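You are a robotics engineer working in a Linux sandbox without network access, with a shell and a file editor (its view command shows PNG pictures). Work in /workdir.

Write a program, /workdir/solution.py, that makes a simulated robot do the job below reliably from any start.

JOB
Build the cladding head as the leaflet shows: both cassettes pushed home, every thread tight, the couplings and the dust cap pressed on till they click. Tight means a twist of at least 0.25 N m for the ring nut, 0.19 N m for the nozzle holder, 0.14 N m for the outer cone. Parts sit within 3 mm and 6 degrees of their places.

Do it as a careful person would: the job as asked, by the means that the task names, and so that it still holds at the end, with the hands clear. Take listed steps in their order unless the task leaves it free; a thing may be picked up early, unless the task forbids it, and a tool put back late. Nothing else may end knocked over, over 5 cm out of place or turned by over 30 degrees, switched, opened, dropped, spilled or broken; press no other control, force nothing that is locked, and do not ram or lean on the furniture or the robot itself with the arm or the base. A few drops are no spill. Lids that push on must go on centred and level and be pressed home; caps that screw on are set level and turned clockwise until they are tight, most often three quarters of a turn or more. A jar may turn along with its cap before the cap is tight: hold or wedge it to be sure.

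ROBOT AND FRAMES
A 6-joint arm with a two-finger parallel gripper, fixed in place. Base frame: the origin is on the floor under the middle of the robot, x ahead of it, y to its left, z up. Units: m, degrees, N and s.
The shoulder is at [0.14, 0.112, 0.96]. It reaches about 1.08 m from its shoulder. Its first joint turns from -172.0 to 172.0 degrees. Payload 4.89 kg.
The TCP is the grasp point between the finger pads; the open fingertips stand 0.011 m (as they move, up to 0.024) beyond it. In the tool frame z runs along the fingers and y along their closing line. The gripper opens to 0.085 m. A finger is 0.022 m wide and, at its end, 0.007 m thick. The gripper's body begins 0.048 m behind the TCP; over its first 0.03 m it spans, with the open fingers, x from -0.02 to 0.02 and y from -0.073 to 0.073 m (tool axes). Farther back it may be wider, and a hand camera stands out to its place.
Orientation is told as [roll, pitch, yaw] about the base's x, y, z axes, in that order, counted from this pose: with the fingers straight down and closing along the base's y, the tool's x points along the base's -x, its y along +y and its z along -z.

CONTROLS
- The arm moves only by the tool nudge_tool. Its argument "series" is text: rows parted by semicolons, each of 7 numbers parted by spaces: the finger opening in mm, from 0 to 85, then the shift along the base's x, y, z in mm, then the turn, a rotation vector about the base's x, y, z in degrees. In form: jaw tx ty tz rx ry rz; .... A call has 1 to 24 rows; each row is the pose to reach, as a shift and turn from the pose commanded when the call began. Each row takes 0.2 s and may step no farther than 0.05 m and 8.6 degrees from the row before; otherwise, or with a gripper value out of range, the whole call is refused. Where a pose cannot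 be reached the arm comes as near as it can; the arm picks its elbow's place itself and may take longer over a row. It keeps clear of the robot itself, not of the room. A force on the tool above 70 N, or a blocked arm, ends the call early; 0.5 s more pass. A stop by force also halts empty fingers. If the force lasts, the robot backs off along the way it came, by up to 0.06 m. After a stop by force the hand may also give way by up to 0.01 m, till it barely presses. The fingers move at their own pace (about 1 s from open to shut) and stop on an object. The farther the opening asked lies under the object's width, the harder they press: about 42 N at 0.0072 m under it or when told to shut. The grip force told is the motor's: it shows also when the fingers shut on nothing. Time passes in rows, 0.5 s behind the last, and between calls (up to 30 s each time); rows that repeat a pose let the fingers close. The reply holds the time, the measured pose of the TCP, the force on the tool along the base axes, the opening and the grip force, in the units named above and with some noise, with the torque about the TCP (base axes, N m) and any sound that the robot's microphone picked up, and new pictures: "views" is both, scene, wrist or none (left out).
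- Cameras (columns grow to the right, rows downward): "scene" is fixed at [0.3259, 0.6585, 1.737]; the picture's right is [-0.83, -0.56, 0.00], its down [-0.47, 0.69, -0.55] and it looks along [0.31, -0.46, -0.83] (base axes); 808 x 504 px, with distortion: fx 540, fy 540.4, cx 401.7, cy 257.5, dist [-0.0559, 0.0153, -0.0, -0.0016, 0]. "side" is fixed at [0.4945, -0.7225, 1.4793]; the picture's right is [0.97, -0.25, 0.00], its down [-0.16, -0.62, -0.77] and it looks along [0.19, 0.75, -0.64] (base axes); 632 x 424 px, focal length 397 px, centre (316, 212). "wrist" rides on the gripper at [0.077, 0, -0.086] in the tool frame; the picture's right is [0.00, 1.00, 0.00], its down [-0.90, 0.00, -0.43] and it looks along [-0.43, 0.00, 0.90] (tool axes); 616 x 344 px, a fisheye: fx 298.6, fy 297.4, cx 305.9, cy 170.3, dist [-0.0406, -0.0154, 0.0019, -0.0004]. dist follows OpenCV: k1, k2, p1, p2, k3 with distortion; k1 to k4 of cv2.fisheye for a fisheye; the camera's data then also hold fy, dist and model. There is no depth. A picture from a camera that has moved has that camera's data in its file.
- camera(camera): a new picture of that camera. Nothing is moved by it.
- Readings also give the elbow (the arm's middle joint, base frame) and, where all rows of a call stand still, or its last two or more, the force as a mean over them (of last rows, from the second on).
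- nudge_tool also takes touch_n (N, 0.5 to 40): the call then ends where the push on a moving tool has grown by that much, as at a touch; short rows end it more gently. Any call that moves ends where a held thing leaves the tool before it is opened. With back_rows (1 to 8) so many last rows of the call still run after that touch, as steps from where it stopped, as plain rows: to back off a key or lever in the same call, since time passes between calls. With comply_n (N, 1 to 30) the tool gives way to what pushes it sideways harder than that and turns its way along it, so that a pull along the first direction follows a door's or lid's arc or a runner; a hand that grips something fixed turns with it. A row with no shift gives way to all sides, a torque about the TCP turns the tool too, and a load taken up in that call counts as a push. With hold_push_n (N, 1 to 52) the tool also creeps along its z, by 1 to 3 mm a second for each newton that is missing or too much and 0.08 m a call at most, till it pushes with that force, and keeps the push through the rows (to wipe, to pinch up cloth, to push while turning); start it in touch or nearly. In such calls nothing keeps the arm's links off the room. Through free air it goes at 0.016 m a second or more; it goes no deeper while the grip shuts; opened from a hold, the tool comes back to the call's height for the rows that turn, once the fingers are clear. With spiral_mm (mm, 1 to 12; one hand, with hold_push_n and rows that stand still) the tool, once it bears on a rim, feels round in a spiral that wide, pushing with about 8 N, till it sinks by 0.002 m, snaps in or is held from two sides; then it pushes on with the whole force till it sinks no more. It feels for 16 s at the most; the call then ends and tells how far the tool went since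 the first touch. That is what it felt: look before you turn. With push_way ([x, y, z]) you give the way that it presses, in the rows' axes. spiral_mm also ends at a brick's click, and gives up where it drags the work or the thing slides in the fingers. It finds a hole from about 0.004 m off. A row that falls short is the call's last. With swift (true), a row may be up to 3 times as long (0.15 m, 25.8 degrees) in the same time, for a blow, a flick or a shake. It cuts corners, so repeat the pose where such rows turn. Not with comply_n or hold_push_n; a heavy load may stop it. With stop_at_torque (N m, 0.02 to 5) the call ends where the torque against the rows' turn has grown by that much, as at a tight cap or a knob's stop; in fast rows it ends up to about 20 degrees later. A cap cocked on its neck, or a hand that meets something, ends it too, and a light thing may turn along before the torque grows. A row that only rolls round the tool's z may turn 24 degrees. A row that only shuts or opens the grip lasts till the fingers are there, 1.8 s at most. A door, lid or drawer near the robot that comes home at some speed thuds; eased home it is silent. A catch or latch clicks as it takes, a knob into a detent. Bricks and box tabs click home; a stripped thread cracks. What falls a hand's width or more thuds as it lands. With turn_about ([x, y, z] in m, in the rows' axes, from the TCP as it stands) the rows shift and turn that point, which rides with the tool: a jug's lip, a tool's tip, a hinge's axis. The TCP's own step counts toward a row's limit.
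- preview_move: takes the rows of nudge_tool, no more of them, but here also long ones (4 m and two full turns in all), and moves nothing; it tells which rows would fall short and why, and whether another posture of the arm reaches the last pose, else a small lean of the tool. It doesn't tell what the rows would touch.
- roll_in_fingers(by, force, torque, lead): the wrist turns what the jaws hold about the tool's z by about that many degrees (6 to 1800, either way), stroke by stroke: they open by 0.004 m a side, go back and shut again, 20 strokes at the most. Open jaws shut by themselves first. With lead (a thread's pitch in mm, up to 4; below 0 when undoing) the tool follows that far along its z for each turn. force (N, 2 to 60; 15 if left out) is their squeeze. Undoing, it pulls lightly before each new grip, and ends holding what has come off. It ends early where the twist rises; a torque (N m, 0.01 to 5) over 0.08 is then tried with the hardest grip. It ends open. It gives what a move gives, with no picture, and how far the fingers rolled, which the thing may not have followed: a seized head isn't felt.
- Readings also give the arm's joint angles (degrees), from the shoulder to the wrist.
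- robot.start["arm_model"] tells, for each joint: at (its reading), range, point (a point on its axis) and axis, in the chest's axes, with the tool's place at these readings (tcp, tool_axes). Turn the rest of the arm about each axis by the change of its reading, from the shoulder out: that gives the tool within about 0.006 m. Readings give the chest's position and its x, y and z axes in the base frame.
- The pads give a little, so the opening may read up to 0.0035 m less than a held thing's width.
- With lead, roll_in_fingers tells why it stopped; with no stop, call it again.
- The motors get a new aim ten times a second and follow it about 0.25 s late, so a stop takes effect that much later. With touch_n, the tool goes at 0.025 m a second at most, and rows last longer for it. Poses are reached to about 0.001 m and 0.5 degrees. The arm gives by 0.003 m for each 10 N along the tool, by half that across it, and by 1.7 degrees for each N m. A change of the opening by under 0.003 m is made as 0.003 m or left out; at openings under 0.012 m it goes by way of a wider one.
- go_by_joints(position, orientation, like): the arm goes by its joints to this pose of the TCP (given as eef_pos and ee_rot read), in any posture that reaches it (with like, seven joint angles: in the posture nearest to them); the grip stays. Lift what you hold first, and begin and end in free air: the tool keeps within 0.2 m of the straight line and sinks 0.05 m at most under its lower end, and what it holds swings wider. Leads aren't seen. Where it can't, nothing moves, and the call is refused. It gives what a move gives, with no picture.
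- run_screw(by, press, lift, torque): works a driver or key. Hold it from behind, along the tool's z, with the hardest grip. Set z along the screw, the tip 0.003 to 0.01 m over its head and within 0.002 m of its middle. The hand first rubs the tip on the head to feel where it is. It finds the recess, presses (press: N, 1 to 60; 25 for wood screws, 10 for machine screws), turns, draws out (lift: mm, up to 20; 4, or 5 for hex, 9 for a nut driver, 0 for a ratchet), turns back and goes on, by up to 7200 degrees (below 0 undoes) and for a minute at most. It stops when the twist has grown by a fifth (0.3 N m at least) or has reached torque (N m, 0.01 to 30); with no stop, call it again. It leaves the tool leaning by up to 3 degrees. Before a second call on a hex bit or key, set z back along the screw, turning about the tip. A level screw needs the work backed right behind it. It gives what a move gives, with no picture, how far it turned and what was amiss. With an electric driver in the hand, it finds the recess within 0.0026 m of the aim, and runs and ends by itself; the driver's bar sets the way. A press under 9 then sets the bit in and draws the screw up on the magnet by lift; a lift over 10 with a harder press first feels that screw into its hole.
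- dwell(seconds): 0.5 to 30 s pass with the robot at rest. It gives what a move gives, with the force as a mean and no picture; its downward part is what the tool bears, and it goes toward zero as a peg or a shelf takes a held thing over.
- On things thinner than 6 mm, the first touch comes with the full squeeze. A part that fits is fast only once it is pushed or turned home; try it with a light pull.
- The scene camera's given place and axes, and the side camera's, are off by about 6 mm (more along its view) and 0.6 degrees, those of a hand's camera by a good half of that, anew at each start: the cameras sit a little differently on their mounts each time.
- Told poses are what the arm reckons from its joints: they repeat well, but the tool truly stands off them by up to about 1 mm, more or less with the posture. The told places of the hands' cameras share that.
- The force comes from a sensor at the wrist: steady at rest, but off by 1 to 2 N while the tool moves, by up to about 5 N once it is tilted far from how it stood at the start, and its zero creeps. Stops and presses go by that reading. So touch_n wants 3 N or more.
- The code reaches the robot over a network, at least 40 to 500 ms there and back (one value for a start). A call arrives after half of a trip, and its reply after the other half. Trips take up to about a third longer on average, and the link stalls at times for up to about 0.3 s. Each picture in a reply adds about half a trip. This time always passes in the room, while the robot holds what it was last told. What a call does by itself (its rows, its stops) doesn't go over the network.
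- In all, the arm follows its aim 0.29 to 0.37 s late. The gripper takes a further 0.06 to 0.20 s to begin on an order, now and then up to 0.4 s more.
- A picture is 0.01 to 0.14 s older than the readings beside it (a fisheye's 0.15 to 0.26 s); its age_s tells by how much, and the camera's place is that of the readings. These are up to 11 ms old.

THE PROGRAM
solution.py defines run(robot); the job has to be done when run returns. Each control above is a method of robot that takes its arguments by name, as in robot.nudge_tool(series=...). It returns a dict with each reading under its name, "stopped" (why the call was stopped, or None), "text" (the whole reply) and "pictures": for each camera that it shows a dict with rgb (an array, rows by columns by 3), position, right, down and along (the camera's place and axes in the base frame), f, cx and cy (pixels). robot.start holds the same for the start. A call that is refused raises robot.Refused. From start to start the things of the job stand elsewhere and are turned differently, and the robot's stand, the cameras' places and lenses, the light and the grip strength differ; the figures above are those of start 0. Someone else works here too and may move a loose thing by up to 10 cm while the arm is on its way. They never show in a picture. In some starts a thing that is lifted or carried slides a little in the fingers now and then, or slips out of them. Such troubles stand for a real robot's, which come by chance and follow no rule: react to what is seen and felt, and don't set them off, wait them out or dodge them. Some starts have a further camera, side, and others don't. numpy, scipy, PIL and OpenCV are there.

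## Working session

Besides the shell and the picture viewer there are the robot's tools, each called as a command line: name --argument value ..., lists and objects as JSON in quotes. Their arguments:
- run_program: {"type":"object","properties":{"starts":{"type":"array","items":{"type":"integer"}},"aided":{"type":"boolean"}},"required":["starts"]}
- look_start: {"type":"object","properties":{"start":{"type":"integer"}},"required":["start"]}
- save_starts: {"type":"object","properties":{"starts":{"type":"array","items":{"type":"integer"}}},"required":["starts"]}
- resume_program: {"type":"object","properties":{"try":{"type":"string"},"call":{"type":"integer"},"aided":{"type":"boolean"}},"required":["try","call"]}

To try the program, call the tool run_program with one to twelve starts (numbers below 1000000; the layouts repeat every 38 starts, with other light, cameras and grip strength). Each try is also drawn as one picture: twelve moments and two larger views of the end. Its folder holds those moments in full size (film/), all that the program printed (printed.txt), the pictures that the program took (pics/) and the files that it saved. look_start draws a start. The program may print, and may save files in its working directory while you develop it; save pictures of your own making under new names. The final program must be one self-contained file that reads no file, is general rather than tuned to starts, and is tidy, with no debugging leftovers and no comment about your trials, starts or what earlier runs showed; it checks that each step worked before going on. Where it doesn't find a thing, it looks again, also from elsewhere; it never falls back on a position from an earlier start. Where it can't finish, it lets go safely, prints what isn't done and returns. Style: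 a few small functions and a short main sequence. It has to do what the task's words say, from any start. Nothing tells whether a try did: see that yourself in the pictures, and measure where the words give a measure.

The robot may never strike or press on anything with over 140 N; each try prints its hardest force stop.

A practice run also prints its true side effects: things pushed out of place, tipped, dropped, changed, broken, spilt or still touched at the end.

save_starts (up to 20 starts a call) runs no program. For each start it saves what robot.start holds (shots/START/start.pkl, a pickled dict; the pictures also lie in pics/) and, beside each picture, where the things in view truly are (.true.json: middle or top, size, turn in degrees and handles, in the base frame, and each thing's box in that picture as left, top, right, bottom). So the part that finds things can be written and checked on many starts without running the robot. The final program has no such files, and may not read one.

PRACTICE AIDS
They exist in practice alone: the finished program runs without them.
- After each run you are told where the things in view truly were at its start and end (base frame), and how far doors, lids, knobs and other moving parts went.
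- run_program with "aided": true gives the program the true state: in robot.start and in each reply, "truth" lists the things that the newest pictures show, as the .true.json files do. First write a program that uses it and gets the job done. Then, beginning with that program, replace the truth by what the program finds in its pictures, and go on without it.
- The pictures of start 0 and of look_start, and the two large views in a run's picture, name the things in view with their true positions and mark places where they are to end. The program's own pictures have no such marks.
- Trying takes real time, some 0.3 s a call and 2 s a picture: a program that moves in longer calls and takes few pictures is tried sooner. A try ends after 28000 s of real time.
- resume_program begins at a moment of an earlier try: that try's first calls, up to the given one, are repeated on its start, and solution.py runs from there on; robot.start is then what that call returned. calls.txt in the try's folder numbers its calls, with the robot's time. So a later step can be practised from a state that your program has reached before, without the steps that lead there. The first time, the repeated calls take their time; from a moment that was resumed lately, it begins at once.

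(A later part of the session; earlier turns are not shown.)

View /workdir/v/ends.png

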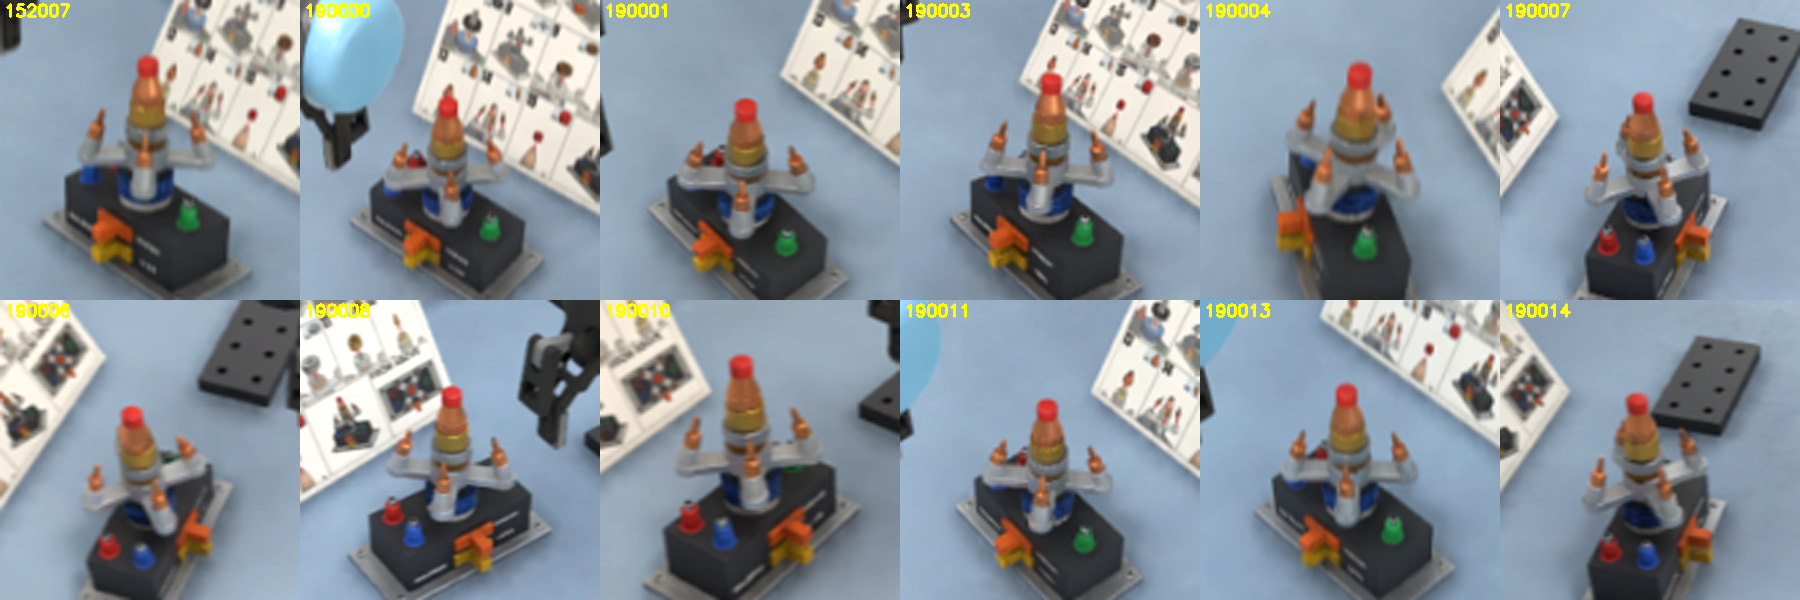

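run_program --starts '[190002,190005,190009,190012,190015,190016,190017,190018,190019]'

```text
start 190002: the program ran to its end; ended at 1314 s after 362 calls; force stops 0; side effects: none; picture: runs/048_start190002/film.png
truly, at the start (base frame, m): lens cassette middle [0.827, -0.304, 0.747], turned 153.0 degrees; window cassette middle [0.45, -0.342, 0.747], turned -80.0 degrees; insulator ring middle [0.485, -0.183, 0.745], turned -132.0 degrees; cooling jacket middle [0.646, -0.109, 0.751], turned -37.0 degrees; spacer ring middle [0.876, 0.043, 0.745], turned -66.0 degrees; jet carrier middle [0.939, -0.167, 0.755], turned 149.0 degrees; gas diffuser middle [0.699, -0.429, 0.745], turned -63.0 degrees; inner cone middle [0.513, -0.481, 0.758], turned 167.0 degrees; powder jet middle [0.611, -0.203, 0.764], turned -178.0 degrees; powder jet middle [0.65, -0.483, 0.764], turned 60.0 degrees; powder jet middle [0.402, -0.721, 0.764], turned 123.0 degrees; powder jet middle [0.565, -0.66, 0.764], turned -18.0 degrees; blue coupling middle [0.537, -0.701, 0.748], turned 34.0 degrees; red coupling middle [0.239, -0.448, 0.748], turned -30.0 degrees; green coupling middle [0.6, -0.462, 0.748], turned 38.0 degrees; ring nut middle [0.797, -0.086, 0.747], turned -61.0 degrees
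truly, at the end (base frame, m): lens cassette middle [0.637, -0.284, 0.765], turned -135.0 degrees; window cassette middle [0.637, -0.284, 0.789], turned -135.0 degrees; insulator ring middle [0.654, -0.301, 0.811], turned -132.0 degrees; cooling jacket middle [0.654, -0.3, 0.827], turned -53.0 degrees; spacer ring middle [0.654, -0.3, 0.843], turned -112.0 degrees; jet carrier middle [0.655, -0.301, 0.863], turned -135.0 degrees; gas diffuser middle [0.654, -0.3, 0.877], turned -77.0 degrees; powder jet middle [0.703, -0.3, 0.883], turned 105.0 degrees; powder jet middle [0.655, -0.35, 0.883], turned 12.0 degrees; powder jet middle [0.605, -0.301, 0.883], turned -161.0 degrees; powder jet middle [0.654, -0.251, 0.883], turned -47.0 degrees; blue coupling middle [0.684, -0.242, 0.813], turned 55.0 degrees; red coupling middle [0.712, -0.271, 0.813], turned 117.0 degrees; green coupling middle [0.61, -0.345, 0.813], turned -75.0 degrees; ring nut middle [0.654, -0.301, 0.889], turned -113.0 degrees; nozzle holder middle [0.654, -0.301, 0.912], turned 55.0 degrees
The cladding head is built.

start 190005: the program ran to its end; ended at 1392 s after 382 calls; force stops 0; side effects: none; picture: runs/048_start190005/film.png
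truly, at the start (base frame, m): lens cassette middle [0.768, 0.435, 0.747], turned 66.0 degrees; window cassette middle [0.937, 0.222, 0.747], turned -162.0 degrees; insulator ring middle [0.722, 0.347, 0.745], turned 89.0 degrees; cooling jacket middle [0.692, 0.256, 0.751], turned 140.0 degrees; spacer ring middle [0.707, 0.7, 0.745], turned 171.0 degrees; jet carrier middle [0.869, 0.598, 0.755], turned -160.0 degrees; gas diffuser middle [0.729, 0.597, 0.745], turned -130.0 degrees; inner cone middle [0.694, 0.008, 0.758], turned 54.0 degrees; powder jet middle [0.964, 0.117, 0.764], turned -67.0 degrees; powder jet middle [0.827, 0.067, 0.764], turned -120.0 degrees; powder jet middle [0.922, -0.018, 0.764], turned 171.0 degrees; powder jet middle [0.727, -0.037, 0.764], turned 158.0 degrees; blue coupling middle [0.708, 0.056, 0.748], turned -159.0 degrees; red coupling middle [0.775, 0.08, 0.748], turned -31.0 degrees; green coupling middle [0.94, -0.19, 0.748], turned 58.0 degrees; ring nut middle [0.887, 0.11, 0.747], turned -163.0 degrees
truly, at the end (base frame, m): lens cassette middle [0.801, 0.25, 0.765], turned -90.0 degrees; window cassette middle [0.802, 0.25, 0.789], turned -90.0 degrees; insulator ring middle [0.825, 0.25, 0.811], turned -62.0 degrees; cooling jacket middle [0.825, 0.25, 0.827], turned 80.0 degrees; spacer ring middle [0.825, 0.25, 0.843], turned 141.0 degrees; jet carrier middle [0.825, 0.25, 0.863], turned 180.0 degrees; gas diffuser middle [0.825, 0.25, 0.877], turned -39.0 degrees; inner cone middle [0.825, 0.25, 0.936], turned 84.0 degrees; powder jet middle [0.86, 0.215, 0.883], turned 9.0 degrees; powder jet middle [0.86, 0.285, 0.883], turned -75.0 degrees; powder jet middle [0.79, 0.285, 0.883], turned 146.0 degrees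; powder jet middle [0.79, 0.215, 0.883], turned -126.0 degrees; blue coupling middle [0.805, 0.312, 0.813], turned -166.0 degrees; red coupling middle [0.845, 0.312, 0.813], turned 107.0 degrees; green coupling middle [0.825, 0.188, 0.813], turned -74.0 degrees; ring nut middle [0.825, 0.25, 0.889], turned -158.0 degrees
The cladding head is built.

start 190009: the program ran to its end; ended at 1353 s after 360 calls; force stops 0; side effects: none; picture: runs/048_start190009/film.png
truly, at the start (base frame, m): lens cassette middle [0.539, 0.3, 0.747], turned -178.0 degrees; window cassette middle [0.505, 0.177, 0.747], turned -83.0 degrees; insulator ring middle [0.493, 0.427, 0.745], turned -34.0 degrees; cooling jacket middle [0.722, 0.399, 0.751], turned 103.0 degrees; spacer ring middle [0.528, 0.648, 0.745], turned 57.0 degrees; jet carrier middle [0.691, 0.568, 0.755], turned -73.0 degrees; gas diffuser middle [0.765, 0.118, 0.745], turned -123.0 degrees; inner cone middle [0.806, -0.091, 0.758], turned -78.0 degrees; powder jet middle [0.477, -0.013, 0.764], turned 112.0 degrees; powder jet middle [0.798, 0.06, 0.764], turned 105.0 degrees; powder jet middle [0.598, -0.201, 0.764], turned -89.0 degrees; powder jet middle [0.734, 0.022, 0.764], turned 124.0 degrees; blue coupling middle [0.594, 0.213, 0.748], turned -41.0 degrees; red coupling middle [0.468, -0.156, 0.748], turned 45.0 degrees; green coupling middle [0.627, -0.003, 0.748], turned -19.0 degrees; ring nut middle [0.794, 0.292, 0.747], turned -51.0 degrees
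truly, at the end (base frame, m): lens cassette middle [0.652, 0.2, 0.765], turned -90.0 degrees; window cassette middle [0.652, 0.2, 0.789], turned -90.0 degrees; insulator ring middle [0.675, 0.2, 0.811], turned -64.0 degrees; cooling jacket middle [0.675, 0.2, 0.827], turned 131.0 degrees; spacer ring middle [0.675, 0.2, 0.843], turned 12.0 degrees; jet carrier middle [0.675, 0.2, 0.863], turned -90.0 degrees; gas diffuser middle [0.675, 0.2, 0.877], turned -124.0 degrees; inner cone middle [0.675, 0.2, 0.936], turned -48.0 degrees; powder jet middle [0.641, 0.165, 0.883], turned 171.0 degrees; powder jet middle [0.641, 0.234, 0.883], turned 59.0 degrees; powder jet middle [0.71, 0.165, 0.883], turned -105.0 degrees; powder jet middle [0.71, 0.235, 0.883], turned -177.0 degrees; blue coupling middle [0.655, 0.263, 0.813], turned 124.0 degrees; red coupling middle [0.695, 0.262, 0.813], turned 74.0 degrees; green coupling middle [0.676, 0.138, 0.813], turned -26.0 degrees; ring nut middle [0.675, 0.2, 0.889], turned -75.0 degrees
The cladding head is built.

start 190012: the program ran to its end; ended at 1335 s after 359 calls; force stops 0; side effects: none; picture: runs/048_start190012/film.png
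truly, at the start (base frame, m): lens cassette middle [0.486, 0.568, 0.747], turned -134.0 degrees; window cassette middle [0.59, 0.171, 0.747], turned -90.0 degrees; insulator ring middle [0.577, 0.458, 0.745], turned -117.0 degrees; cooling jacket middle [0.773, 0.438, 0.751], turned 113.0 degrees; spacer ring middle [0.688, 0.441, 0.745], turned -63.0 degrees; jet carrier middle [0.716, 0.588, 0.755], turned -18.0 degrees; gas diffuser middle [0.656, 0.699, 0.745], turned -155.0 degrees; inner cone middle [0.568, -0.037, 0.758], turned 130.0 degrees; powder jet middle [0.785, 0.323, 0.764], turned 68.0 degrees; powder jet middle [0.557, 0.233, 0.764], turned 138.0 degrees; powder jet middle [0.864, -0.035, 0.764], turned 29.0 degrees; powder jet middle [0.526, -0.03, 0.764], turned 131.0 degrees; blue coupling middle [0.805, 0.193, 0.748], turned -122.0 degrees; red coupling middle [0.828, 0.099, 0.748], turned 95.0 degrees; green coupling middle [0.776, 0.123, 0.748], turned 38.0 degrees; ring nut middle [0.437, 0.151, 0.747], turned 161.0 degrees
truly, at the end (base frame, m): lens cassette middle [0.652, 0.3, 0.765], turned -90.0 degrees; window cassette middle [0.652, 0.3, 0.789], turned -90.0 degrees; insulator ring middle [0.675, 0.301, 0.811], turned -131.0 degrees; cooling jacket middle [0.675, 0.3, 0.827], turned 173.0 degrees; spacer ring middle [0.675, 0.301, 0.843], turned -108.0 degrees; jet carrier middle [0.675, 0.3, 0.863], turned -90.0 degrees; gas diffuser middle [0.675, 0.3, 0.877], turned 174.0 degrees; inner cone middle [0.675, 0.3, 0.936], turned 161.0 degrees; powder jet middle [0.71, 0.335, 0.883], turned 100.0 degrees; powder jet middle [0.64, 0.335, 0.883], turned 78.0 degrees; powder jet middle [0.64, 0.265, 0.883], turned 90.0 degrees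; powder jet middle [0.71, 0.266, 0.883], turned 101.0 degrees; blue coupling middle [0.655, 0.362, 0.812], turned 93.0 degrees; red coupling middle [0.695, 0.363, 0.813], turned 84.0 degrees; green coupling middle [0.675, 0.238, 0.813], turned -31.0 degrees; ring nut middle [0.675, 0.3, 0.889], turned 154.0 degrees
The cladding head is built.

start 190015: the program ran to its end; ended at 1231 s after 353 calls; force stops 0; side effects: none; picture: runs/048_start190015/film.png
truly, at the start (base frame, m): lens cassette middle [0.569, 0.517, 0.747], turned -86.0 degrees; window cassette middle [0.534, -0.117, 0.747], turned -170.0 degrees; insulator ring middle [0.47, 0.163, 0.745], turned -68.0 degrees; cooling jacket middle [0.645, 0.402, 0.751], turned 11.0 degrees; spacer ring middle [0.654, 0.724, 0.745], turned -95.0 degrees; jet carrier middle [0.777, 0.636, 0.755], turned -77.0 degrees; gas diffuser middle [0.786, 0.291, 0.745], turned 86.0 degrees; inner cone middle [0.466, -0.147, 0.747], turned -135.0 degrees; powder jet middle [0.832, 0.188, 0.764], turned -34.0 degrees; powder jet middle [0.79, 0.073, 0.764], turned -47.0 degrees; powder jet middle [0.915, 0.032, 0.764], turned -10.0 degrees; powder jet middle [0.763, 0.109, 0.764], turned 153.0 degrees; blue coupling middle [0.799, -0.15, 0.748], turned -70.0 degrees; red coupling middle [0.526, 0.048, 0.748], turned 110.0 degrees; green coupling middle [0.478, 0.026, 0.748], turned -61.0 degrees; ring nut middle [0.519, 0.269, 0.747], turned -172.0 degrees
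truly, at the end (base frame, m): lens cassette middle [0.652, 0.25, 0.765], turned -90.0 degrees; window cassette middle [0.652, 0.25, 0.789], turned -90.0 degrees; insulator ring middle [0.675, 0.25, 0.811], turned -53.0 degrees; cooling jacket middle [0.675, 0.25, 0.827], turned -4.0 degrees; spacer ring middle [0.675, 0.25, 0.843], turned 10.0 degrees; jet carrier middle [0.675, 0.25, 0.863], turned -90.0 degrees; gas diffuser middle [0.675, 0.25, 0.877], turned 130.0 degrees; inner cone middle [0.675, 0.25, 0.936], turned 18.0 degrees; powder jet middle [0.71, 0.284, 0.883], turned 10.0 degrees; powder jet middle [0.71, 0.215, 0.883], turned -93.0 degrees; powder jet middle [0.641, 0.215, 0.883], turned 5.0 degrees; powder jet middle [0.64, 0.285, 0.883], turned 107.0 degrees; blue coupling middle [0.655, 0.312, 0.813], turned 89.0 degrees; red coupling middle [0.695, 0.311, 0.813], turned -21.0 degrees; green coupling middle [0.675, 0.188, 0.813], turned -29.0 degrees; ring nut middle [0.675, 0.25, 0.889], turned 165.0 degrees
The cladding head is built.

start 190016: the program ran to its end; ended at 1392 s after 375 calls; force stops 0; side effects: none; picture: runs/048_start190016/film.png
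truly, at the start (base frame, m): lens cassette middle [0.711, 0.406, 0.747], turned 116.0 degrees; window cassette middle [0.652, -0.029, 0.747], turned 102.0 degrees; insulator ring middle [0.651, 0.315, 0.745], turned 105.0 degrees; cooling jacket middle [0.927, 0.343, 0.751], turned -17.0 degrees; spacer ring middle [0.648, 0.775, 0.745], turned -156.0 degrees; jet carrier middle [0.84, 0.652, 0.755], turned 80.0 degrees; gas diffuser middle [0.866, 0.152, 0.745], turned -133.0 degrees; inner cone middle [0.629, 0.103, 0.758], turned -24.0 degrees; powder jet middle [0.66, 0.213, 0.764], turned 101.0 degrees; powder jet middle [0.746, 0.169, 0.764], turned 88.0 degrees; powder jet middle [0.667, 0.108, 0.764], turned -87.0 degrees; powder jet middle [0.909, 0.063, 0.764], turned 41.0 degrees; blue coupling middle [0.624, -0.135, 0.748], turned -93.0 degrees; red coupling middle [0.962, -0.001, 0.748], turned -13.0 degrees; green coupling middle [0.72, 0.27, 0.748], turned 41.0 degrees; ring nut middle [0.77, 0.528, 0.747], turned -19.0 degrees
truly, at the end (base frame, m): lens cassette middle [0.801, 0.3, 0.765], turned -90.0 degrees; window cassette middle [0.802, 0.3, 0.789], turned -90.0 degrees; insulator ring middle [0.825, 0.301, 0.811], turned 30.0 degrees; cooling jacket middle [0.825, 0.301, 0.827], turned 89.0 degrees; spacer ring middle [0.825, 0.3, 0.843], turned 159.0 degrees; jet carrier middle [0.825, 0.301, 0.863], turned 90.0 degrees; gas diffuser middle [0.825, 0.3, 0.877], turned -99.0 degrees; inner cone middle [0.825, 0.3, 0.936], turned -15.0 degrees; powder jet middle [0.86, 0.265, 0.883], turned 56.0 degrees; powder jet middle [0.79, 0.336, 0.883], turned 35.0 degrees; powder jet middle [0.86, 0.335, 0.883], turned -41.0 degrees; powder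 jet middle [0.79, 0.266, 0.883], turned 77.0 degrees; blue coupling middle [0.805, 0.362, 0.812], turned 109.0 degrees; red coupling middle [0.845, 0.363, 0.813], turned 155.0 degrees; green coupling middle [0.825, 0.238, 0.813], turned -56.0 degrees; ring nut middle [0.825, 0.3, 0.889], turned -54.0 degrees
The cladding head is built.

start 190017: the program ran to its end; ended at 1292 s after 379 calls; force stops 0; side effects: none; picture: runs/048_start190017/film.png
truly, at the start (base frame, m): lens cassette middle [0.671, 0.477, 0.747], turned 176.0 degrees; window cassette middle [0.636, 0.143, 0.747], turned 14.0 degrees; insulator ring middle [0.741, 0.722, 0.745], turned -104.0 degrees; cooling jacket middle [0.7, 0.615, 0.751], turned 155.0 degrees; spacer ring middle [0.593, 0.463, 0.745], turned 103.0 degrees; jet carrier middle [0.838, 0.593, 0.755], turned 16.0 degrees; gas diffuser middle [0.787, 0.439, 0.745], turned -93.0 degrees; inner cone middle [0.688, -0.143, 0.758], turned -112.0 degrees; powder jet middle [0.665, 0.036, 0.764], turned -83.0 degrees; powder jet middle [0.932, 0.17, 0.764], turned -53.0 degrees; powder jet middle [0.785, -0.165, 0.764], turned -62.0 degrees; powder jet middle [0.717, 0.07, 0.764], turned 91.0 degrees; blue coupling middle [0.879, 0.113, 0.748], turned -67.0 degrees; red coupling middle [0.972, 0.255, 0.748], turned -40.0 degrees; green coupling middle [1.061, -0.098, 0.748], turned 77.0 degrees; ring nut middle [0.754, 0.146, 0.747], turned 57.0 degrees
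truly, at the end (base frame, m): lens cassette middle [0.802, 0.3, 0.765], turned -90.0 degrees; window cassette middle [0.802, 0.3, 0.789], turned -90.0 degrees; insulator ring middle [0.825, 0.3, 0.811], turned -71.0 degrees; cooling jacket middle [0.825, 0.3, 0.827], turned 155.0 degrees; spacer ring middle [0.825, 0.3, 0.843], turned 88.0 degrees; jet carrier middle [0.825, 0.3, 0.863], turned 0.0 degrees; gas diffuser middle [0.825, 0.3, 0.877], turned -138.0 degrees; powder jet middle [0.79, 0.335, 0.883], turned -113.0 degrees; powder jet middle [0.86, 0.266, 0.883], turned -8.0 degrees; powder jet middle [0.79, 0.265, 0.883], turned 12.0 degrees; powder jet middle [0.86, 0.335, 0.883], turned 136.0 degrees; blue coupling middle [0.805, 0.362, 0.813], turned -172.0 degrees; red coupling middle [0.845, 0.362, 0.813], turned 175.0 degrees; green coupling middle [0.825, 0.238, 0.813], turned -89.0 degrees; ring nut middle [0.825, 0.3, 0.889], turned 49.0 degrees; nozzle holder middle [0.825, 0.3, 0.912], turned 66.0 degrees
The cladding head is built.

start 190018: the program ran to its end; ended at 1434 s after 370 calls; force stops 0; side effects: none; picture: runs/048_start190018/film.png
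truly, at the start (base frame, m): lens cassette middle [0.647, 0.404, 0.747], turned -42.0 degrees; window cassette middle [0.888, 0.278, 0.747], turned 6.0 degrees; insulator ring middle [0.583, 0.649, 0.745], turned 18.0 degrees; cooling jacket middle [0.844, 0.45, 0.751], turned 164.0 degrees; spacer ring middle [0.73, 0.504, 0.745], turned -61.0 degrees; jet carrier middle [0.899, 0.662, 0.755], turned -34.0 degrees; gas diffuser middle [0.809, 0.531, 0.745], turned 39.0 degrees; inner cone middle [0.703, -0.086, 0.758], turned 12.0 degrees; powder jet middle [0.87, -0.11, 0.764], turned -80.0 degrees; powder jet middle [0.648, -0.055, 0.764], turned 3.0 degrees; powder jet middle [0.945, -0.035, 0.764], turned -128.0 degrees; powder jet middle [0.901, -0.178, 0.764], turned -66.0 degrees; blue coupling middle [0.654, 0.298, 0.748], turned -26.0 degrees; red coupling middle [0.681, -0.021, 0.748], turned -43.0 degrees; green coupling middle [0.634, 0.118, 0.748], turned -44.0 degrees; ring nut middle [0.771, 0.433, 0.747], turned 171.0 degrees
truly, at the end (base frame, m): lens cassette middle [0.752, 0.3, 0.765], turned -90.0 degrees; window cassette middle [0.752, 0.3, 0.789], turned -90.0 degrees; insulator ring middle [0.775, 0.3, 0.811], turned 3.0 degrees; cooling jacket middle [0.775, 0.3, 0.827], turned -15.0 degrees; spacer ring middle [0.774, 0.3, 0.843], turned -76.0 degrees; jet carrier middle [0.775, 0.301, 0.863], turned 0.0 degrees; gas diffuser middle [0.775, 0.301, 0.877], turned 24.0 degrees; inner cone middle [0.774, 0.3, 0.936], turned 42.0 degrees; powder jet middle [0.74, 0.335, 0.883], turned -110.0 degrees; powder jet middle [0.81, 0.336, 0.883], turned 64.0 degrees; powder jet middle [0.81, 0.266, 0.883], turned -69.0 degrees; powder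 jet middle [0.74, 0.266, 0.883], turned -7.0 degrees; blue coupling middle [0.755, 0.362, 0.813], turned 75.0 degrees; red coupling middle [0.795, 0.363, 0.813], turned 109.0 degrees; green coupling middle [0.775, 0.238, 0.813], turned -59.0 degrees; ring nut middle [0.775, 0.3, 0.889], turned 69.0 degrees
The cladding head is built.

start 190019: the program ran to its end; ended at 1556 s after 410 calls; force stops 0; side effects: none; picture: runs/048_start190019/film.png
truly, at the start (base frame, m): lens cassette middle [0.852, 0.41, 0.747], turned 125.0 degrees; window cassette middle [0.569, 0.116, 0.747], turned -144.0 degrees; insulator ring middle [0.611, 0.462, 0.745], turned -151.0 degrees; cooling jacket middle [0.646, 0.783, 0.751], turned -170.0 degrees; spacer ring middle [0.583, 0.561, 0.745], turned 16.0 degrees; jet carrier middle [0.737, 0.553, 0.755], turned -177.0 degrees; gas diffuser middle [0.848, 0.546, 0.745], turned -95.0 degrees; inner cone middle [0.639, 0.136, 0.758], turned -44.0 degrees; powder jet middle [0.567, -0.065, 0.764], turned 16.0 degrees; powder jet middle [0.886, -0.059, 0.764], turned -133.0 degrees; powder jet middle [0.912, 0.078, 0.764], turned 63.0 degrees; powder jet middle [0.723, 0.056, 0.764], turned 85.0 degrees; blue coupling middle [0.888, -0.154, 0.748], turned 55.0 degrees; red coupling middle [0.802, 0.071, 0.748], turned 62.0 degrees; green coupling middle [0.851, 0.242, 0.748], turned -28.0 degrees; ring nut middle [0.642, -0.04, 0.747], turned -12.0 degrees
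truly, at the end (base frame, m): lens cassette middle [0.752, 0.25, 0.765], turned -90.0 degrees; window cassette middle [0.751, 0.25, 0.789], turned -90.0 degrees; insulator ring middle [0.775, 0.25, 0.811], turned 135.0 degrees; cooling jacket middle [0.775, 0.251, 0.827], turned -126.0 degrees; spacer ring middle [0.775, 0.25, 0.843], turned 1.0 degrees; jet carrier middle [0.775, 0.25, 0.863], turned 180.0 degrees; gas diffuser middle [0.775, 0.25, 0.877], turned -110.0 degrees; powder jet middle [0.74, 0.215, 0.883], turned 92.0 degrees; powder jet middle [0.81, 0.285, 0.883], turned -72.0 degrees; powder jet middle [0.809, 0.215, 0.883], turned 61.0 degrees; powder jet middle [0.74, 0.285, 0.883], turned 40.0 degrees; blue coupling middle [0.755, 0.312, 0.813], turned 89.0 degrees; red coupling middle [0.795, 0.312, 0.813], turned 110.0 degrees; green coupling middle [0.775, 0.188, 0.813], turned 178.0 degrees; ring nut middle [0.775, 0.25, 0.889], turned -4.0 degrees; nozzle holder middle [0.775, 0.25, 0.912], turned -166.0 degrees
The cladding head is built.
```

run_program --starts '[190020,190021,190022,190023,190024,190025,190026,190027,190028]'

```text
start 190020: the program ran to its end; ended at 1522 s after 429 calls; force stops 0; side effects: none; picture: runs/049_start190020/film.png
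truly, at the start (base frame, m): lens cassette middle [0.83, 0.619, 0.747], turned 166.0 degrees; window cassette middle [0.48, 0.318, 0.747], turned 177.0 degrees; insulator ring middle [0.548, 0.455, 0.745], turned 58.0 degrees; cooling jacket middle [0.51, 0.599, 0.751], turned -22.0 degrees; spacer ring middle [0.57, 0.816, 0.745], turned -7.0 degrees; jet carrier middle [0.652, 0.614, 0.755], turned 135.0 degrees; gas diffuser middle [0.696, 0.445, 0.745], turned -1.0 degrees; inner cone middle [0.568, -0.184, 0.758], turned -135.0 degrees; powder jet middle [0.793, -0.069, 0.764], turned 172.0 degrees; powder jet middle [0.482, -0.195, 0.764], turned 35.0 degrees; powder jet middle [0.473, -0.032, 0.764], turned 28.0 degrees; powder jet middle [0.526, -0.067, 0.764], turned -169.0 degrees; blue coupling middle [0.768, -0.012, 0.748], turned -91.0 degrees; red coupling middle [0.481, -0.079, 0.748], turned 95.0 degrees; green coupling middle [0.75, 0.138, 0.748], turned 1.0 degrees; ring nut middle [0.75, 0.311, 0.747], turned 138.0 degrees
truly, at the end (base frame, m): lens cassette middle [0.652, 0.3, 0.765], turned -90.0 degrees; window cassette middle [0.652, 0.3, 0.789], turned -90.0 degrees; insulator ring middle [0.675, 0.3, 0.811], turned 43.0 degrees; cooling jacket middle [0.675, 0.3, 0.827], turned -22.0 degrees; spacer ring middle [0.675, 0.3, 0.843], turned -37.0 degrees; jet carrier middle [0.675, 0.301, 0.863], turned 90.0 degrees; gas diffuser middle [0.676, 0.3, 0.877], turned -31.0 degrees; inner cone middle [0.675, 0.3, 0.936], turned -93.0 degrees; powder jet middle [0.64, 0.335, 0.883], turned -125.0 degrees; powder jet middle [0.639, 0.266, 0.883], turned -12.0 degrees; powder jet middle [0.709, 0.335, 0.883], turned 103.0 degrees; powder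 jet middle [0.709, 0.266, 0.883], turned 177.0 degrees; blue coupling middle [0.655, 0.362, 0.813], turned 89.0 degrees; red coupling middle [0.695, 0.363, 0.813], turned 90.0 degrees; green coupling middle [0.675, 0.238, 0.813], turned -28.0 degrees; ring nut middle [0.675, 0.3, 0.889], turned 131.0 degrees
The cladding head is built.

start 190021: the program ran to its end; ended at 1480 s after 411 calls; force stops 0; side effects: none; picture: runs/049_start190021/film.png
truly, at the start (base frame, m): lens cassette middle [0.591, 0.44, 0.747], turned 96.0 degrees; window cassette middle [0.89, -0.07, 0.747], turned -11.0 degrees; insulator ring middle [0.592, 0.268, 0.745], turned 114.0 degrees; cooling jacket middle [0.617, 0.53, 0.751], turned -129.0 degrees; spacer ring middle [0.717, 0.625, 0.745], turned -173.0 degrees; jet carrier middle [0.774, 0.476, 0.755], turned -92.0 degrees; gas diffuser middle [0.75, 0.342, 0.745], turned -146.0 degrees; inner cone middle [0.685, -0.002, 0.758], turned -42.0 degrees; powder jet middle [0.668, -0.043, 0.764], turned -86.0 degrees; powder jet middle [0.78, 0.057, 0.764], turned -93.0 degrees; powder jet middle [0.879, -0.186, 0.764], turned 59.0 degrees; powder jet middle [0.882, 0.078, 0.764], turned 41.0 degrees; blue coupling middle [0.704, -0.088, 0.748], turned -86.0 degrees; red coupling middle [0.641, 0.087, 0.748], turned 72.0 degrees; green coupling middle [0.686, 0.107, 0.748], turned 93.0 degrees; ring nut middle [0.661, 0.183, 0.747], turned -19.0 degrees
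truly, at the end (base frame, m): lens cassette middle [0.751, 0.2, 0.765], turned -90.0 degrees; window cassette middle [0.752, 0.201, 0.789], turned -90.0 degrees; insulator ring middle [0.775, 0.201, 0.811], turned 55.0 degrees; cooling jacket middle [0.775, 0.201, 0.827], turned -159.0 degrees; spacer ring middle [0.775, 0.201, 0.843], turned 142.0 degrees; jet carrier middle [0.775, 0.201, 0.863], turned -90.0 degrees; gas diffuser middle [0.775, 0.2, 0.877], turned -82.0 degrees; inner cone middle [0.775, 0.201, 0.936], turned -42.0 degrees; powder jet middle [0.81, 0.235, 0.883], turned -27.0 degrees; powder jet middle [0.81, 0.166, 0.883], turned -144.0 degrees; powder jet middle [0.74, 0.165, 0.883], turned 119.0 degrees; powder jet middle [0.74, 0.235, 0.883], turned -4.0 degrees; blue coupling middle [0.755, 0.263, 0.813], turned 36.0 degrees; red coupling middle [0.795, 0.262, 0.813], turned 102.0 degrees; green coupling middle [0.775, 0.138, 0.813], turned -60.0 degrees; ring nut middle [0.775, 0.2, 0.889], turned -32.0 degrees
The cladding head is built.

start 190022: the program ran to its end; ended at 1356 s after 390 calls; force stops 0; side effects: none; picture: runs/049_start190022/film.png
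truly, at the start (base frame, m): lens cassette middle [0.655, 0.456, 0.747], turned 102.0 degrees; window cassette middle [0.642, 0.119, 0.747], turned -83.0 degrees; insulator ring middle [0.601, 0.648, 0.745], turned -126.0 degrees; cooling jacket middle [0.811, 0.488, 0.751], turned -140.0 degrees; spacer ring middle [0.701, 0.631, 0.745], turned -171.0 degrees; jet carrier middle [0.758, 0.76, 0.755], turned 104.0 degrees; gas diffuser middle [0.752, 0.396, 0.745], turned -23.0 degrees; inner cone middle [0.569, -0.09, 0.758], turned -31.0 degrees; powder jet middle [0.64, -0.06, 0.764], turned 11.0 degrees; powder jet middle [0.734, -0.104, 0.747], turned 101.0 degrees; powder jet middle [0.965, 0.255, 0.764], turned 145.0 degrees; powder jet middle [0.936, 0.128, 0.764], turned -4.0 degrees; blue coupling middle [0.938, 0.199, 0.748], turned -44.0 degrees; red coupling middle [0.663, 0.046, 0.748], turned 175.0 degrees; green coupling middle [1.017, -0.092, 0.748], turned 44.0 degrees; ring nut middle [0.951, 0.331, 0.747], turned 15.0 degrees
truly, at the end (base frame, m): lens cassette middle [0.802, 0.3, 0.765], turned -90.0 degrees; window cassette middle [0.801, 0.3, 0.789], turned -90.0 degrees; insulator ring middle [0.825, 0.3, 0.811], turned -157.0 degrees; cooling jacket middle [0.825, 0.3, 0.827], turned 26.0 degrees; spacer ring middle [0.825, 0.3, 0.843], turned 173.0 degrees; jet carrier middle [0.825, 0.3, 0.863], turned 90.0 degrees; gas diffuser middle [0.826, 0.3, 0.877], turned 7.0 degrees; inner cone middle [0.825, 0.3, 0.936], turned 8.0 degrees; powder jet middle [0.79, 0.335, 0.883], turned -18.0 degrees; powder jet middle [0.791, 0.266, 0.883], turned -34.0 degrees; powder jet middle [0.86, 0.265, 0.883], turned -125.0 degrees; powder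 jet middle [0.86, 0.335, 0.883], turned 131.0 degrees; blue coupling middle [0.805, 0.362, 0.812], turned -163.0 degrees; red coupling middle [0.845, 0.362, 0.813], turned 170.0 degrees; green coupling middle [0.825, 0.238, 0.813], turned -51.0 degrees; ring nut middle [0.825, 0.3, 0.889], turned 118.0 degrees
The cladding head is built.

start 190023: the program ran to its end; ended at 1505 s after 436 calls; force stops 0; side effects: none; picture: runs/049_start190023/film.png
truly, at the start (base frame, m): lens cassette middle [0.788, 0.449, 0.747], turned 100.0 degrees; window cassette middle [0.88, 0.289, 0.747], turned -9.0 degrees; insulator ring middle [0.565, 0.65, 0.745], turned 105.0 degrees; cooling jacket middle [0.879, 0.412, 0.751], turned 179.0 degrees; spacer ring middle [0.641, 0.662, 0.745], turned -10.0 degrees; jet carrier middle [0.655, 0.543, 0.755], turned -88.0 degrees; gas diffuser middle [0.849, 0.162, 0.745], turned 147.0 degrees; inner cone middle [0.821, 0.108, 0.758], turned 0.0 degrees; powder jet middle [0.586, 0.309, 0.764], turned -167.0 degrees; powder jet middle [0.877, -0.055, 0.764], turned -23.0 degrees; powder jet middle [0.876, 0.08, 0.764], turned 89.0 degrees; powder jet middle [0.65, 0.004, 0.764], turned -8.0 degrees; blue coupling middle [0.573, -0.006, 0.748], turned 16.0 degrees; red coupling middle [0.644, -0.05, 0.748], turned -153.0 degrees; green coupling middle [0.651, 0.216, 0.748], turned -107.0 degrees; ring nut middle [0.695, 0.378, 0.747], turned -95.0 degrees
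truly, at the end (base frame, m): lens cassette middle [0.752, 0.3, 0.765], turned -90.0 degrees; window cassette middle [0.752, 0.3, 0.789], turned -90.0 degrees; insulator ring middle [0.775, 0.301, 0.811], turned 89.0 degrees; cooling jacket middle [0.775, 0.301, 0.827], turned 149.0 degrees; spacer ring middle [0.775, 0.3, 0.843], turned -39.0 degrees; jet carrier middle [0.775, 0.3, 0.863], turned -90.0 degrees; gas diffuser middle [0.775, 0.3, 0.877], turned 162.0 degrees; inner cone middle [0.775, 0.3, 0.936], turned 15.0 degrees; powder jet middle [0.809, 0.266, 0.883], turned 133.0 degrees; powder jet middle [0.74, 0.335, 0.883], turned -54.0 degrees; powder jet middle [0.81, 0.335, 0.883], turned 134.0 degrees; powder jet middle [0.74, 0.265, 0.883], turned 55.0 degrees; blue coupling middle [0.755, 0.362, 0.813], turned 110.0 degrees; red coupling middle [0.795, 0.363, 0.813], turned 94.0 degrees; green coupling middle [0.775, 0.238, 0.813], turned -61.0 degrees; ring nut middle [0.775, 0.3, 0.889], turned -102.0 degrees
The cladding head is built.

start 190024: the program ran to its end; ended at 1465 s after 392 calls; force stops 0; side effects: none; picture: runs/049_start190024/film.png
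truly, at the start (base frame, m): lens cassette middle [0.621, 0.053, 0.747], turned 88.0 degrees; window cassette middle [0.606, -0.049, 0.747], turned 106.0 degrees; insulator ring middle [0.68, 0.271, 0.745], turned -98.0 degrees; cooling jacket middle [0.868, 0.014, 0.751], turned -159.0 degrees; spacer ring middle [0.741, 0.419, 0.745], turned 70.0 degrees; jet carrier middle [0.889, 0.44, 0.755], turned -180.0 degrees; gas diffuser middle [0.593, 0.132, 0.745], turned -125.0 degrees; inner cone middle [0.535, -0.337, 0.758], turned 57.0 degrees; powder jet middle [0.612, -0.129, 0.764], turned 58.0 degrees; powder jet middle [0.915, -0.141, 0.764], turned 160.0 degrees; powder jet middle [0.698, -0.149, 0.747], turned -91.0 degrees; powder jet middle [0.594, -0.188, 0.764], turned -41.0 degrees; blue coupling middle [0.63, -0.286, 0.748], turned 130.0 degrees; red coupling middle [0.645, -0.222, 0.748], turned -1.0 degrees; green coupling middle [0.549, -0.27, 0.748], turned -73.0 degrees; ring nut middle [0.778, 0.185, 0.747], turned 41.0 degrees
truly, at the end (base frame, m): lens cassette middle [0.752, 0.05, 0.765], turned -90.0 degrees; window cassette middle [0.751, 0.05, 0.789], turned -90.0 degrees; insulator ring middle [0.775, 0.05, 0.811], turned -143.0 degrees; cooling jacket middle [0.775, 0.05, 0.827], turned -173.0 degrees; spacer ring middle [0.775, 0.05, 0.843], turned 55.0 degrees; jet carrier middle [0.775, 0.05, 0.863], turned -180.0 degrees; gas diffuser middle [0.775, 0.05, 0.877], turned -126.0 degrees; inner cone middle [0.775, 0.05, 0.936], turned 84.0 degrees; powder jet middle [0.74, 0.085, 0.883], turned 42.0 degrees; powder jet middle [0.81, 0.085, 0.883], turned -78.0 degrees; powder jet middle [0.741, 0.016, 0.883], turned -147.0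 degrees; powder jet middle [0.81, 0.015, 0.883], turned -56.0 degrees; blue coupling middle [0.755, 0.112, 0.812], turned -179.0 degrees; red coupling middle [0.795, 0.112, 0.813], turned 84.0 degrees; green coupling middle [0.775, -0.012, 0.813], turned -76.0 degrees; ring nut middle [0.775, 0.05, 0.889], turned 92.0 degrees
The cladding head is built.

start 190025: the program ran to its end; ended at 1529 s after 415 calls; force stops 0; side effects: none; picture: runs/049_start190025/film.png
truly, at the start (base frame, m): lens cassette middle [0.615, 0.422, 0.747], turned -43.0 degrees; window cassette middle [0.554, -0.113, 0.747], turned -22.0 degrees; insulator ring middle [0.742, 0.412, 0.745], turned 4.0 degrees; cooling jacket middle [0.866, 0.396, 0.751], turned 91.0 degrees; spacer ring middle [0.63, 0.558, 0.745], turned -66.0 degrees; jet carrier middle [0.911, 0.565, 0.755], turned 144.0 degrees; gas diffuser middle [0.757, 0.516, 0.745], turned -102.0 degrees; inner cone middle [0.644, -0.141, 0.758], turned 10.0 degrees; powder jet middle [0.838, 0.003, 0.764], turned -167.0 degrees; powder jet middle [0.626, -0.081, 0.764], turned 10.0 degrees; powder jet middle [0.604, 0.178, 0.764], turned -44.0 degrees; powder jet middle [0.674, 0.085, 0.764], turned 156.0 degrees; blue coupling middle [0.646, 0.133, 0.748], turned 0.0 degrees; red coupling middle [0.863, 0.165, 0.748], turned 32.0 degrees; green coupling middle [0.697, -0.151, 0.748], turned -104.0 degrees; ring nut middle [0.642, 0.275, 0.747], turned 27.0 degrees
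truly, at the end (base frame, m): lens cassette middle [0.752, 0.201, 0.765], turned -90.0 degrees; window cassette middle [0.752, 0.2, 0.789], turned -90.0 degrees; insulator ring middle [0.775, 0.201, 0.811], turned -12.0 degrees; cooling jacket middle [0.775, 0.2, 0.827], turned 121.0 degrees; spacer ring middle [0.775, 0.2, 0.843], turned -97.0 degrees; jet carrier middle [0.775, 0.2, 0.863], turned 90.0 degrees; gas diffuser middle [0.775, 0.2, 0.877], turned -130.0 degrees; inner cone middle [0.775, 0.2, 0.936], turned 49.0 degrees; powder jet middle [0.81, 0.235, 0.883], turned -106.0 degrees; powder jet middle [0.741, 0.166, 0.883], turned -169.0 degrees; powder jet middle [0.81, 0.166, 0.883], turned -90.0 degrees; powder jet middle [0.74, 0.235, 0.883], turned 110.0 degrees; blue coupling middle [0.755, 0.262, 0.813], turned 170.0 degrees; red coupling middle [0.795, 0.262, 0.813], turned 119.0 degrees; green coupling middle [0.775, 0.138, 0.813], turned -114.0 degrees; ring nut middle [0.775, 0.2, 0.889], turned -12.0 degrees
The cladding head is built.

start 190026: the program ran to its end; ended at 1377 s after 380 calls; force stops 0; side effects: none; picture: runs/049_start190026/film.png
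truly, at the start (base frame, m): lens cassette middle [0.672, 0.167, 0.747], turned 90.0 degrees; window cassette middle [0.859, 0.052, 0.747], turned 151.0 degrees; insulator ring middle [0.653, 0.37, 0.745], turned -165.0 degrees; cooling jacket middle [0.895, 0.332, 0.751], turned 41.0 degrees; spacer ring middle [0.556, 0.403, 0.745], turned 70.0 degrees; jet carrier middle [0.78, 0.672, 0.755], turned -162.0 degrees; gas diffuser middle [0.633, 0.462, 0.745], turned 168.0 degrees; inner cone middle [0.612, 0.009, 0.758], turned -54.0 degrees; powder jet middle [0.542, -0.2, 0.764], turned -57.0 degrees; powder jet middle [0.699, -0.181, 0.764], turned -94.0 degrees; powder jet middle [0.884, -0.041, 0.764], turned -55.0 degrees; powder jet middle [0.69, -0.008, 0.764], turned 150.0 degrees; blue coupling middle [0.567, 0.011, 0.748], turned 109.0 degrees; red coupling middle [0.656, -0.116, 0.748], turned 86.0 degrees; green coupling middle [0.922, 0.162, 0.748], turned -132.0 degrees; ring nut middle [0.579, 0.127, 0.747], turned 111.0 degrees
truly, at the end (base frame, m): lens cassette middle [0.752, 0.2, 0.765], turned -90.0 degrees; window cassette middle [0.751, 0.2, 0.789], turned -90.0 degrees; insulator ring middle [0.775, 0.2, 0.811], turned 135.0 degrees; cooling jacket middle [0.775, 0.2, 0.827], turned -125.0 degrees; spacer ring middle [0.775, 0.2, 0.843], turned 40.0 degrees; jet carrier middle [0.775, 0.2, 0.863], turned 180.0 degrees; gas diffuser middle [0.775, 0.2, 0.877], turned 138.0 degrees; powder jet middle [0.81, 0.165, 0.883], turned -74.0 degrees; powder jet middle [0.81, 0.235, 0.883], turned -20.0 degrees; powder jet middle [0.74, 0.165, 0.883], turned 4.0 degrees; powder jet middle [0.74, 0.235, 0.883], turned 119.0 degrees; blue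 coupling middle [0.755, 0.262, 0.813], turned 99.0 degrees; red coupling middle [0.795, 0.262, 0.813], turned 95.0 degrees; green coupling middle [0.775, 0.138, 0.813], turned -27.0 degrees; ring nut middle [0.775, 0.2, 0.889], turned 88.0 degrees; nozzle holder middle [0.775, 0.2, 0.912], turned 166.0 degrees
The cladding head is built.

start 190027: the program ran to its end; ended at 1350 s after 366 calls; force stops 0; side effects: none; picture: runs/049_start190027/film.png
truly, at the start (base frame, m): lens cassette middle [0.613, 0.301, 0.747], turned -168.0 degrees; window cassette middle [0.716, -0.144, 0.747], turned -162.0 degrees; insulator ring middle [0.655, 0.201, 0.745], turned -84.0 degrees; cooling jacket middle [0.831, 0.383, 0.751], turned -140.0 degrees; spacer ring middle [0.725, 0.574, 0.745], turned 179.0 degrees; jet carrier middle [0.618, 0.486, 0.755], turned -4.0 degrees; gas diffuser middle [0.808, 0.538, 0.745], turned -166.0 degrees; inner cone middle [0.837, 0.059, 0.758], turned -154.0 degrees; powder jet middle [0.941, 0.152, 0.764], turned -6.0 degrees; powder jet middle [0.921, -0.115, 0.764], turned 109.0 degrees; powder jet middle [0.709, 0.139, 0.764], turned 167.0 degrees; powder jet middle [0.97, -0.104, 0.764], turned 8.0 degrees; blue coupling middle [0.631, -0.167, 0.748], turned -102.0 degrees; red coupling middle [0.909, 0.098, 0.748], turned -87.0 degrees; green coupling middle [0.728, 0.038, 0.748], turned -80.0 degrees; ring nut middle [0.716, 0.345, 0.747], turned 19.0 degrees
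truly, at the end (base frame, m): lens cassette middle [0.801, 0.2, 0.765], turned -90.0 degrees; window cassette middle [0.802, 0.2, 0.789], turned -90.0 degrees; insulator ring middle [0.825, 0.201, 0.811], turned -129.0 degrees; cooling jacket middle [0.825, 0.201, 0.827], turned 19.0 degrees; spacer ring middle [0.825, 0.201, 0.843], turned 149.0 degrees; jet carrier middle [0.825, 0.201, 0.863], turned 0.0 degrees; gas diffuser middle [0.825, 0.201, 0.877], turned 165.0 degrees; inner cone middle [0.825, 0.2, 0.936], turned -140.0 degrees; powder jet middle [0.86, 0.235, 0.883], turned -95.0 degrees; powder jet middle [0.79, 0.166, 0.883], turned 168.0 degrees; powder jet middle [0.86, 0.166, 0.883], turned 137.0 degrees; powder jet middle [0.79, 0.235, 0.883], turned -17.0 degrees; blue coupling middle [0.805, 0.263, 0.813], turned 84.0 degrees; red coupling middle [0.845, 0.262, 0.813], turned 148.0 degrees; green coupling middle [0.825, 0.138, 0.813], turned -75.0 degrees; ring nut middle [0.825, 0.2, 0.889], turned -20.0 degrees
The cladding head is built.

start 190028: the program ran to its end; ended at 1598 s after 406 calls; force stops 0; side effects: none; picture: runs/049_start190028/film.png
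truly, at the start (base frame, m): lens cassette middle [0.9, 0.349, 0.747], turned 131.0 degrees; window cassette middle [0.653, 0.292, 0.747], turned -113.0 degrees; insulator ring middle [0.798, 0.677, 0.745], turned 7.0 degrees; cooling jacket middle [0.661, 0.455, 0.751], turned 20.0 degrees; spacer ring middle [0.744, 0.385, 0.745], turned 35.0 degrees; jet carrier middle [0.944, 0.55, 0.755], turned 11.0 degrees; gas diffuser middle [0.778, 0.563, 0.745], turned 112.0 degrees; inner cone middle [0.822, 0.051, 0.747], turned -57.0 degrees; powder jet middle [0.603, -0.02, 0.764], turned -17.0 degrees; powder jet middle [0.769, 0.065, 0.764], turned 73.0 degrees; powder jet middle [0.93, 0.047, 0.764], turned 56.0 degrees; powder jet middle [0.622, -0.064, 0.764], turned 11.0 degrees; blue coupling middle [0.612, -0.197, 0.748], turned 69.0 degrees; red coupling middle [0.855, -0.285, 0.748], turned -175.0 degrees; green coupling middle [0.925, -0.026, 0.748], turned 29.0 degrees; ring nut middle [0.715, 0.54, 0.747], turned -95.0 degrees
truly, at the end (base frame, m): lens cassette middle [0.802, 0.2, 0.765], turned -90.0 degrees; window cassette middle [0.801, 0.2, 0.789], turned -90.0 degrees; insulator ring middle [0.825, 0.2, 0.811], turned 52.0 degrees; cooling jacket middle [0.825, 0.2, 0.827], turned -40.0 degrees; spacer ring middle [0.825, 0.2, 0.843], turned 20.0 degrees; jet carrier middle [0.825, 0.2, 0.863], turned 0.0 degrees; gas diffuser middle [0.824, 0.2, 0.877], turned 81.0 degrees; inner cone middle [0.825, 0.2, 0.936], turned -19.0 degrees; powder jet middle [0.79, 0.235, 0.883], turned -48.0 degrees; powder jet middle [0.86, 0.234, 0.883], turned 118.0 degrees; powder jet middle [0.86, 0.165, 0.883], turned 85.0 degrees; powder jet middle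 [0.79, 0.165, 0.883], turned 72.0 degrees; blue coupling middle [0.805, 0.262, 0.813], turned 89.0 degrees; red coupling middle [0.845, 0.262, 0.813], turned 76.0 degrees; green coupling middle [0.825, 0.138, 0.813], turned -72.0 degrees; ring nut middle [0.825, 0.2, 0.889], turned -149.0 degrees
The cladding head is built.
```

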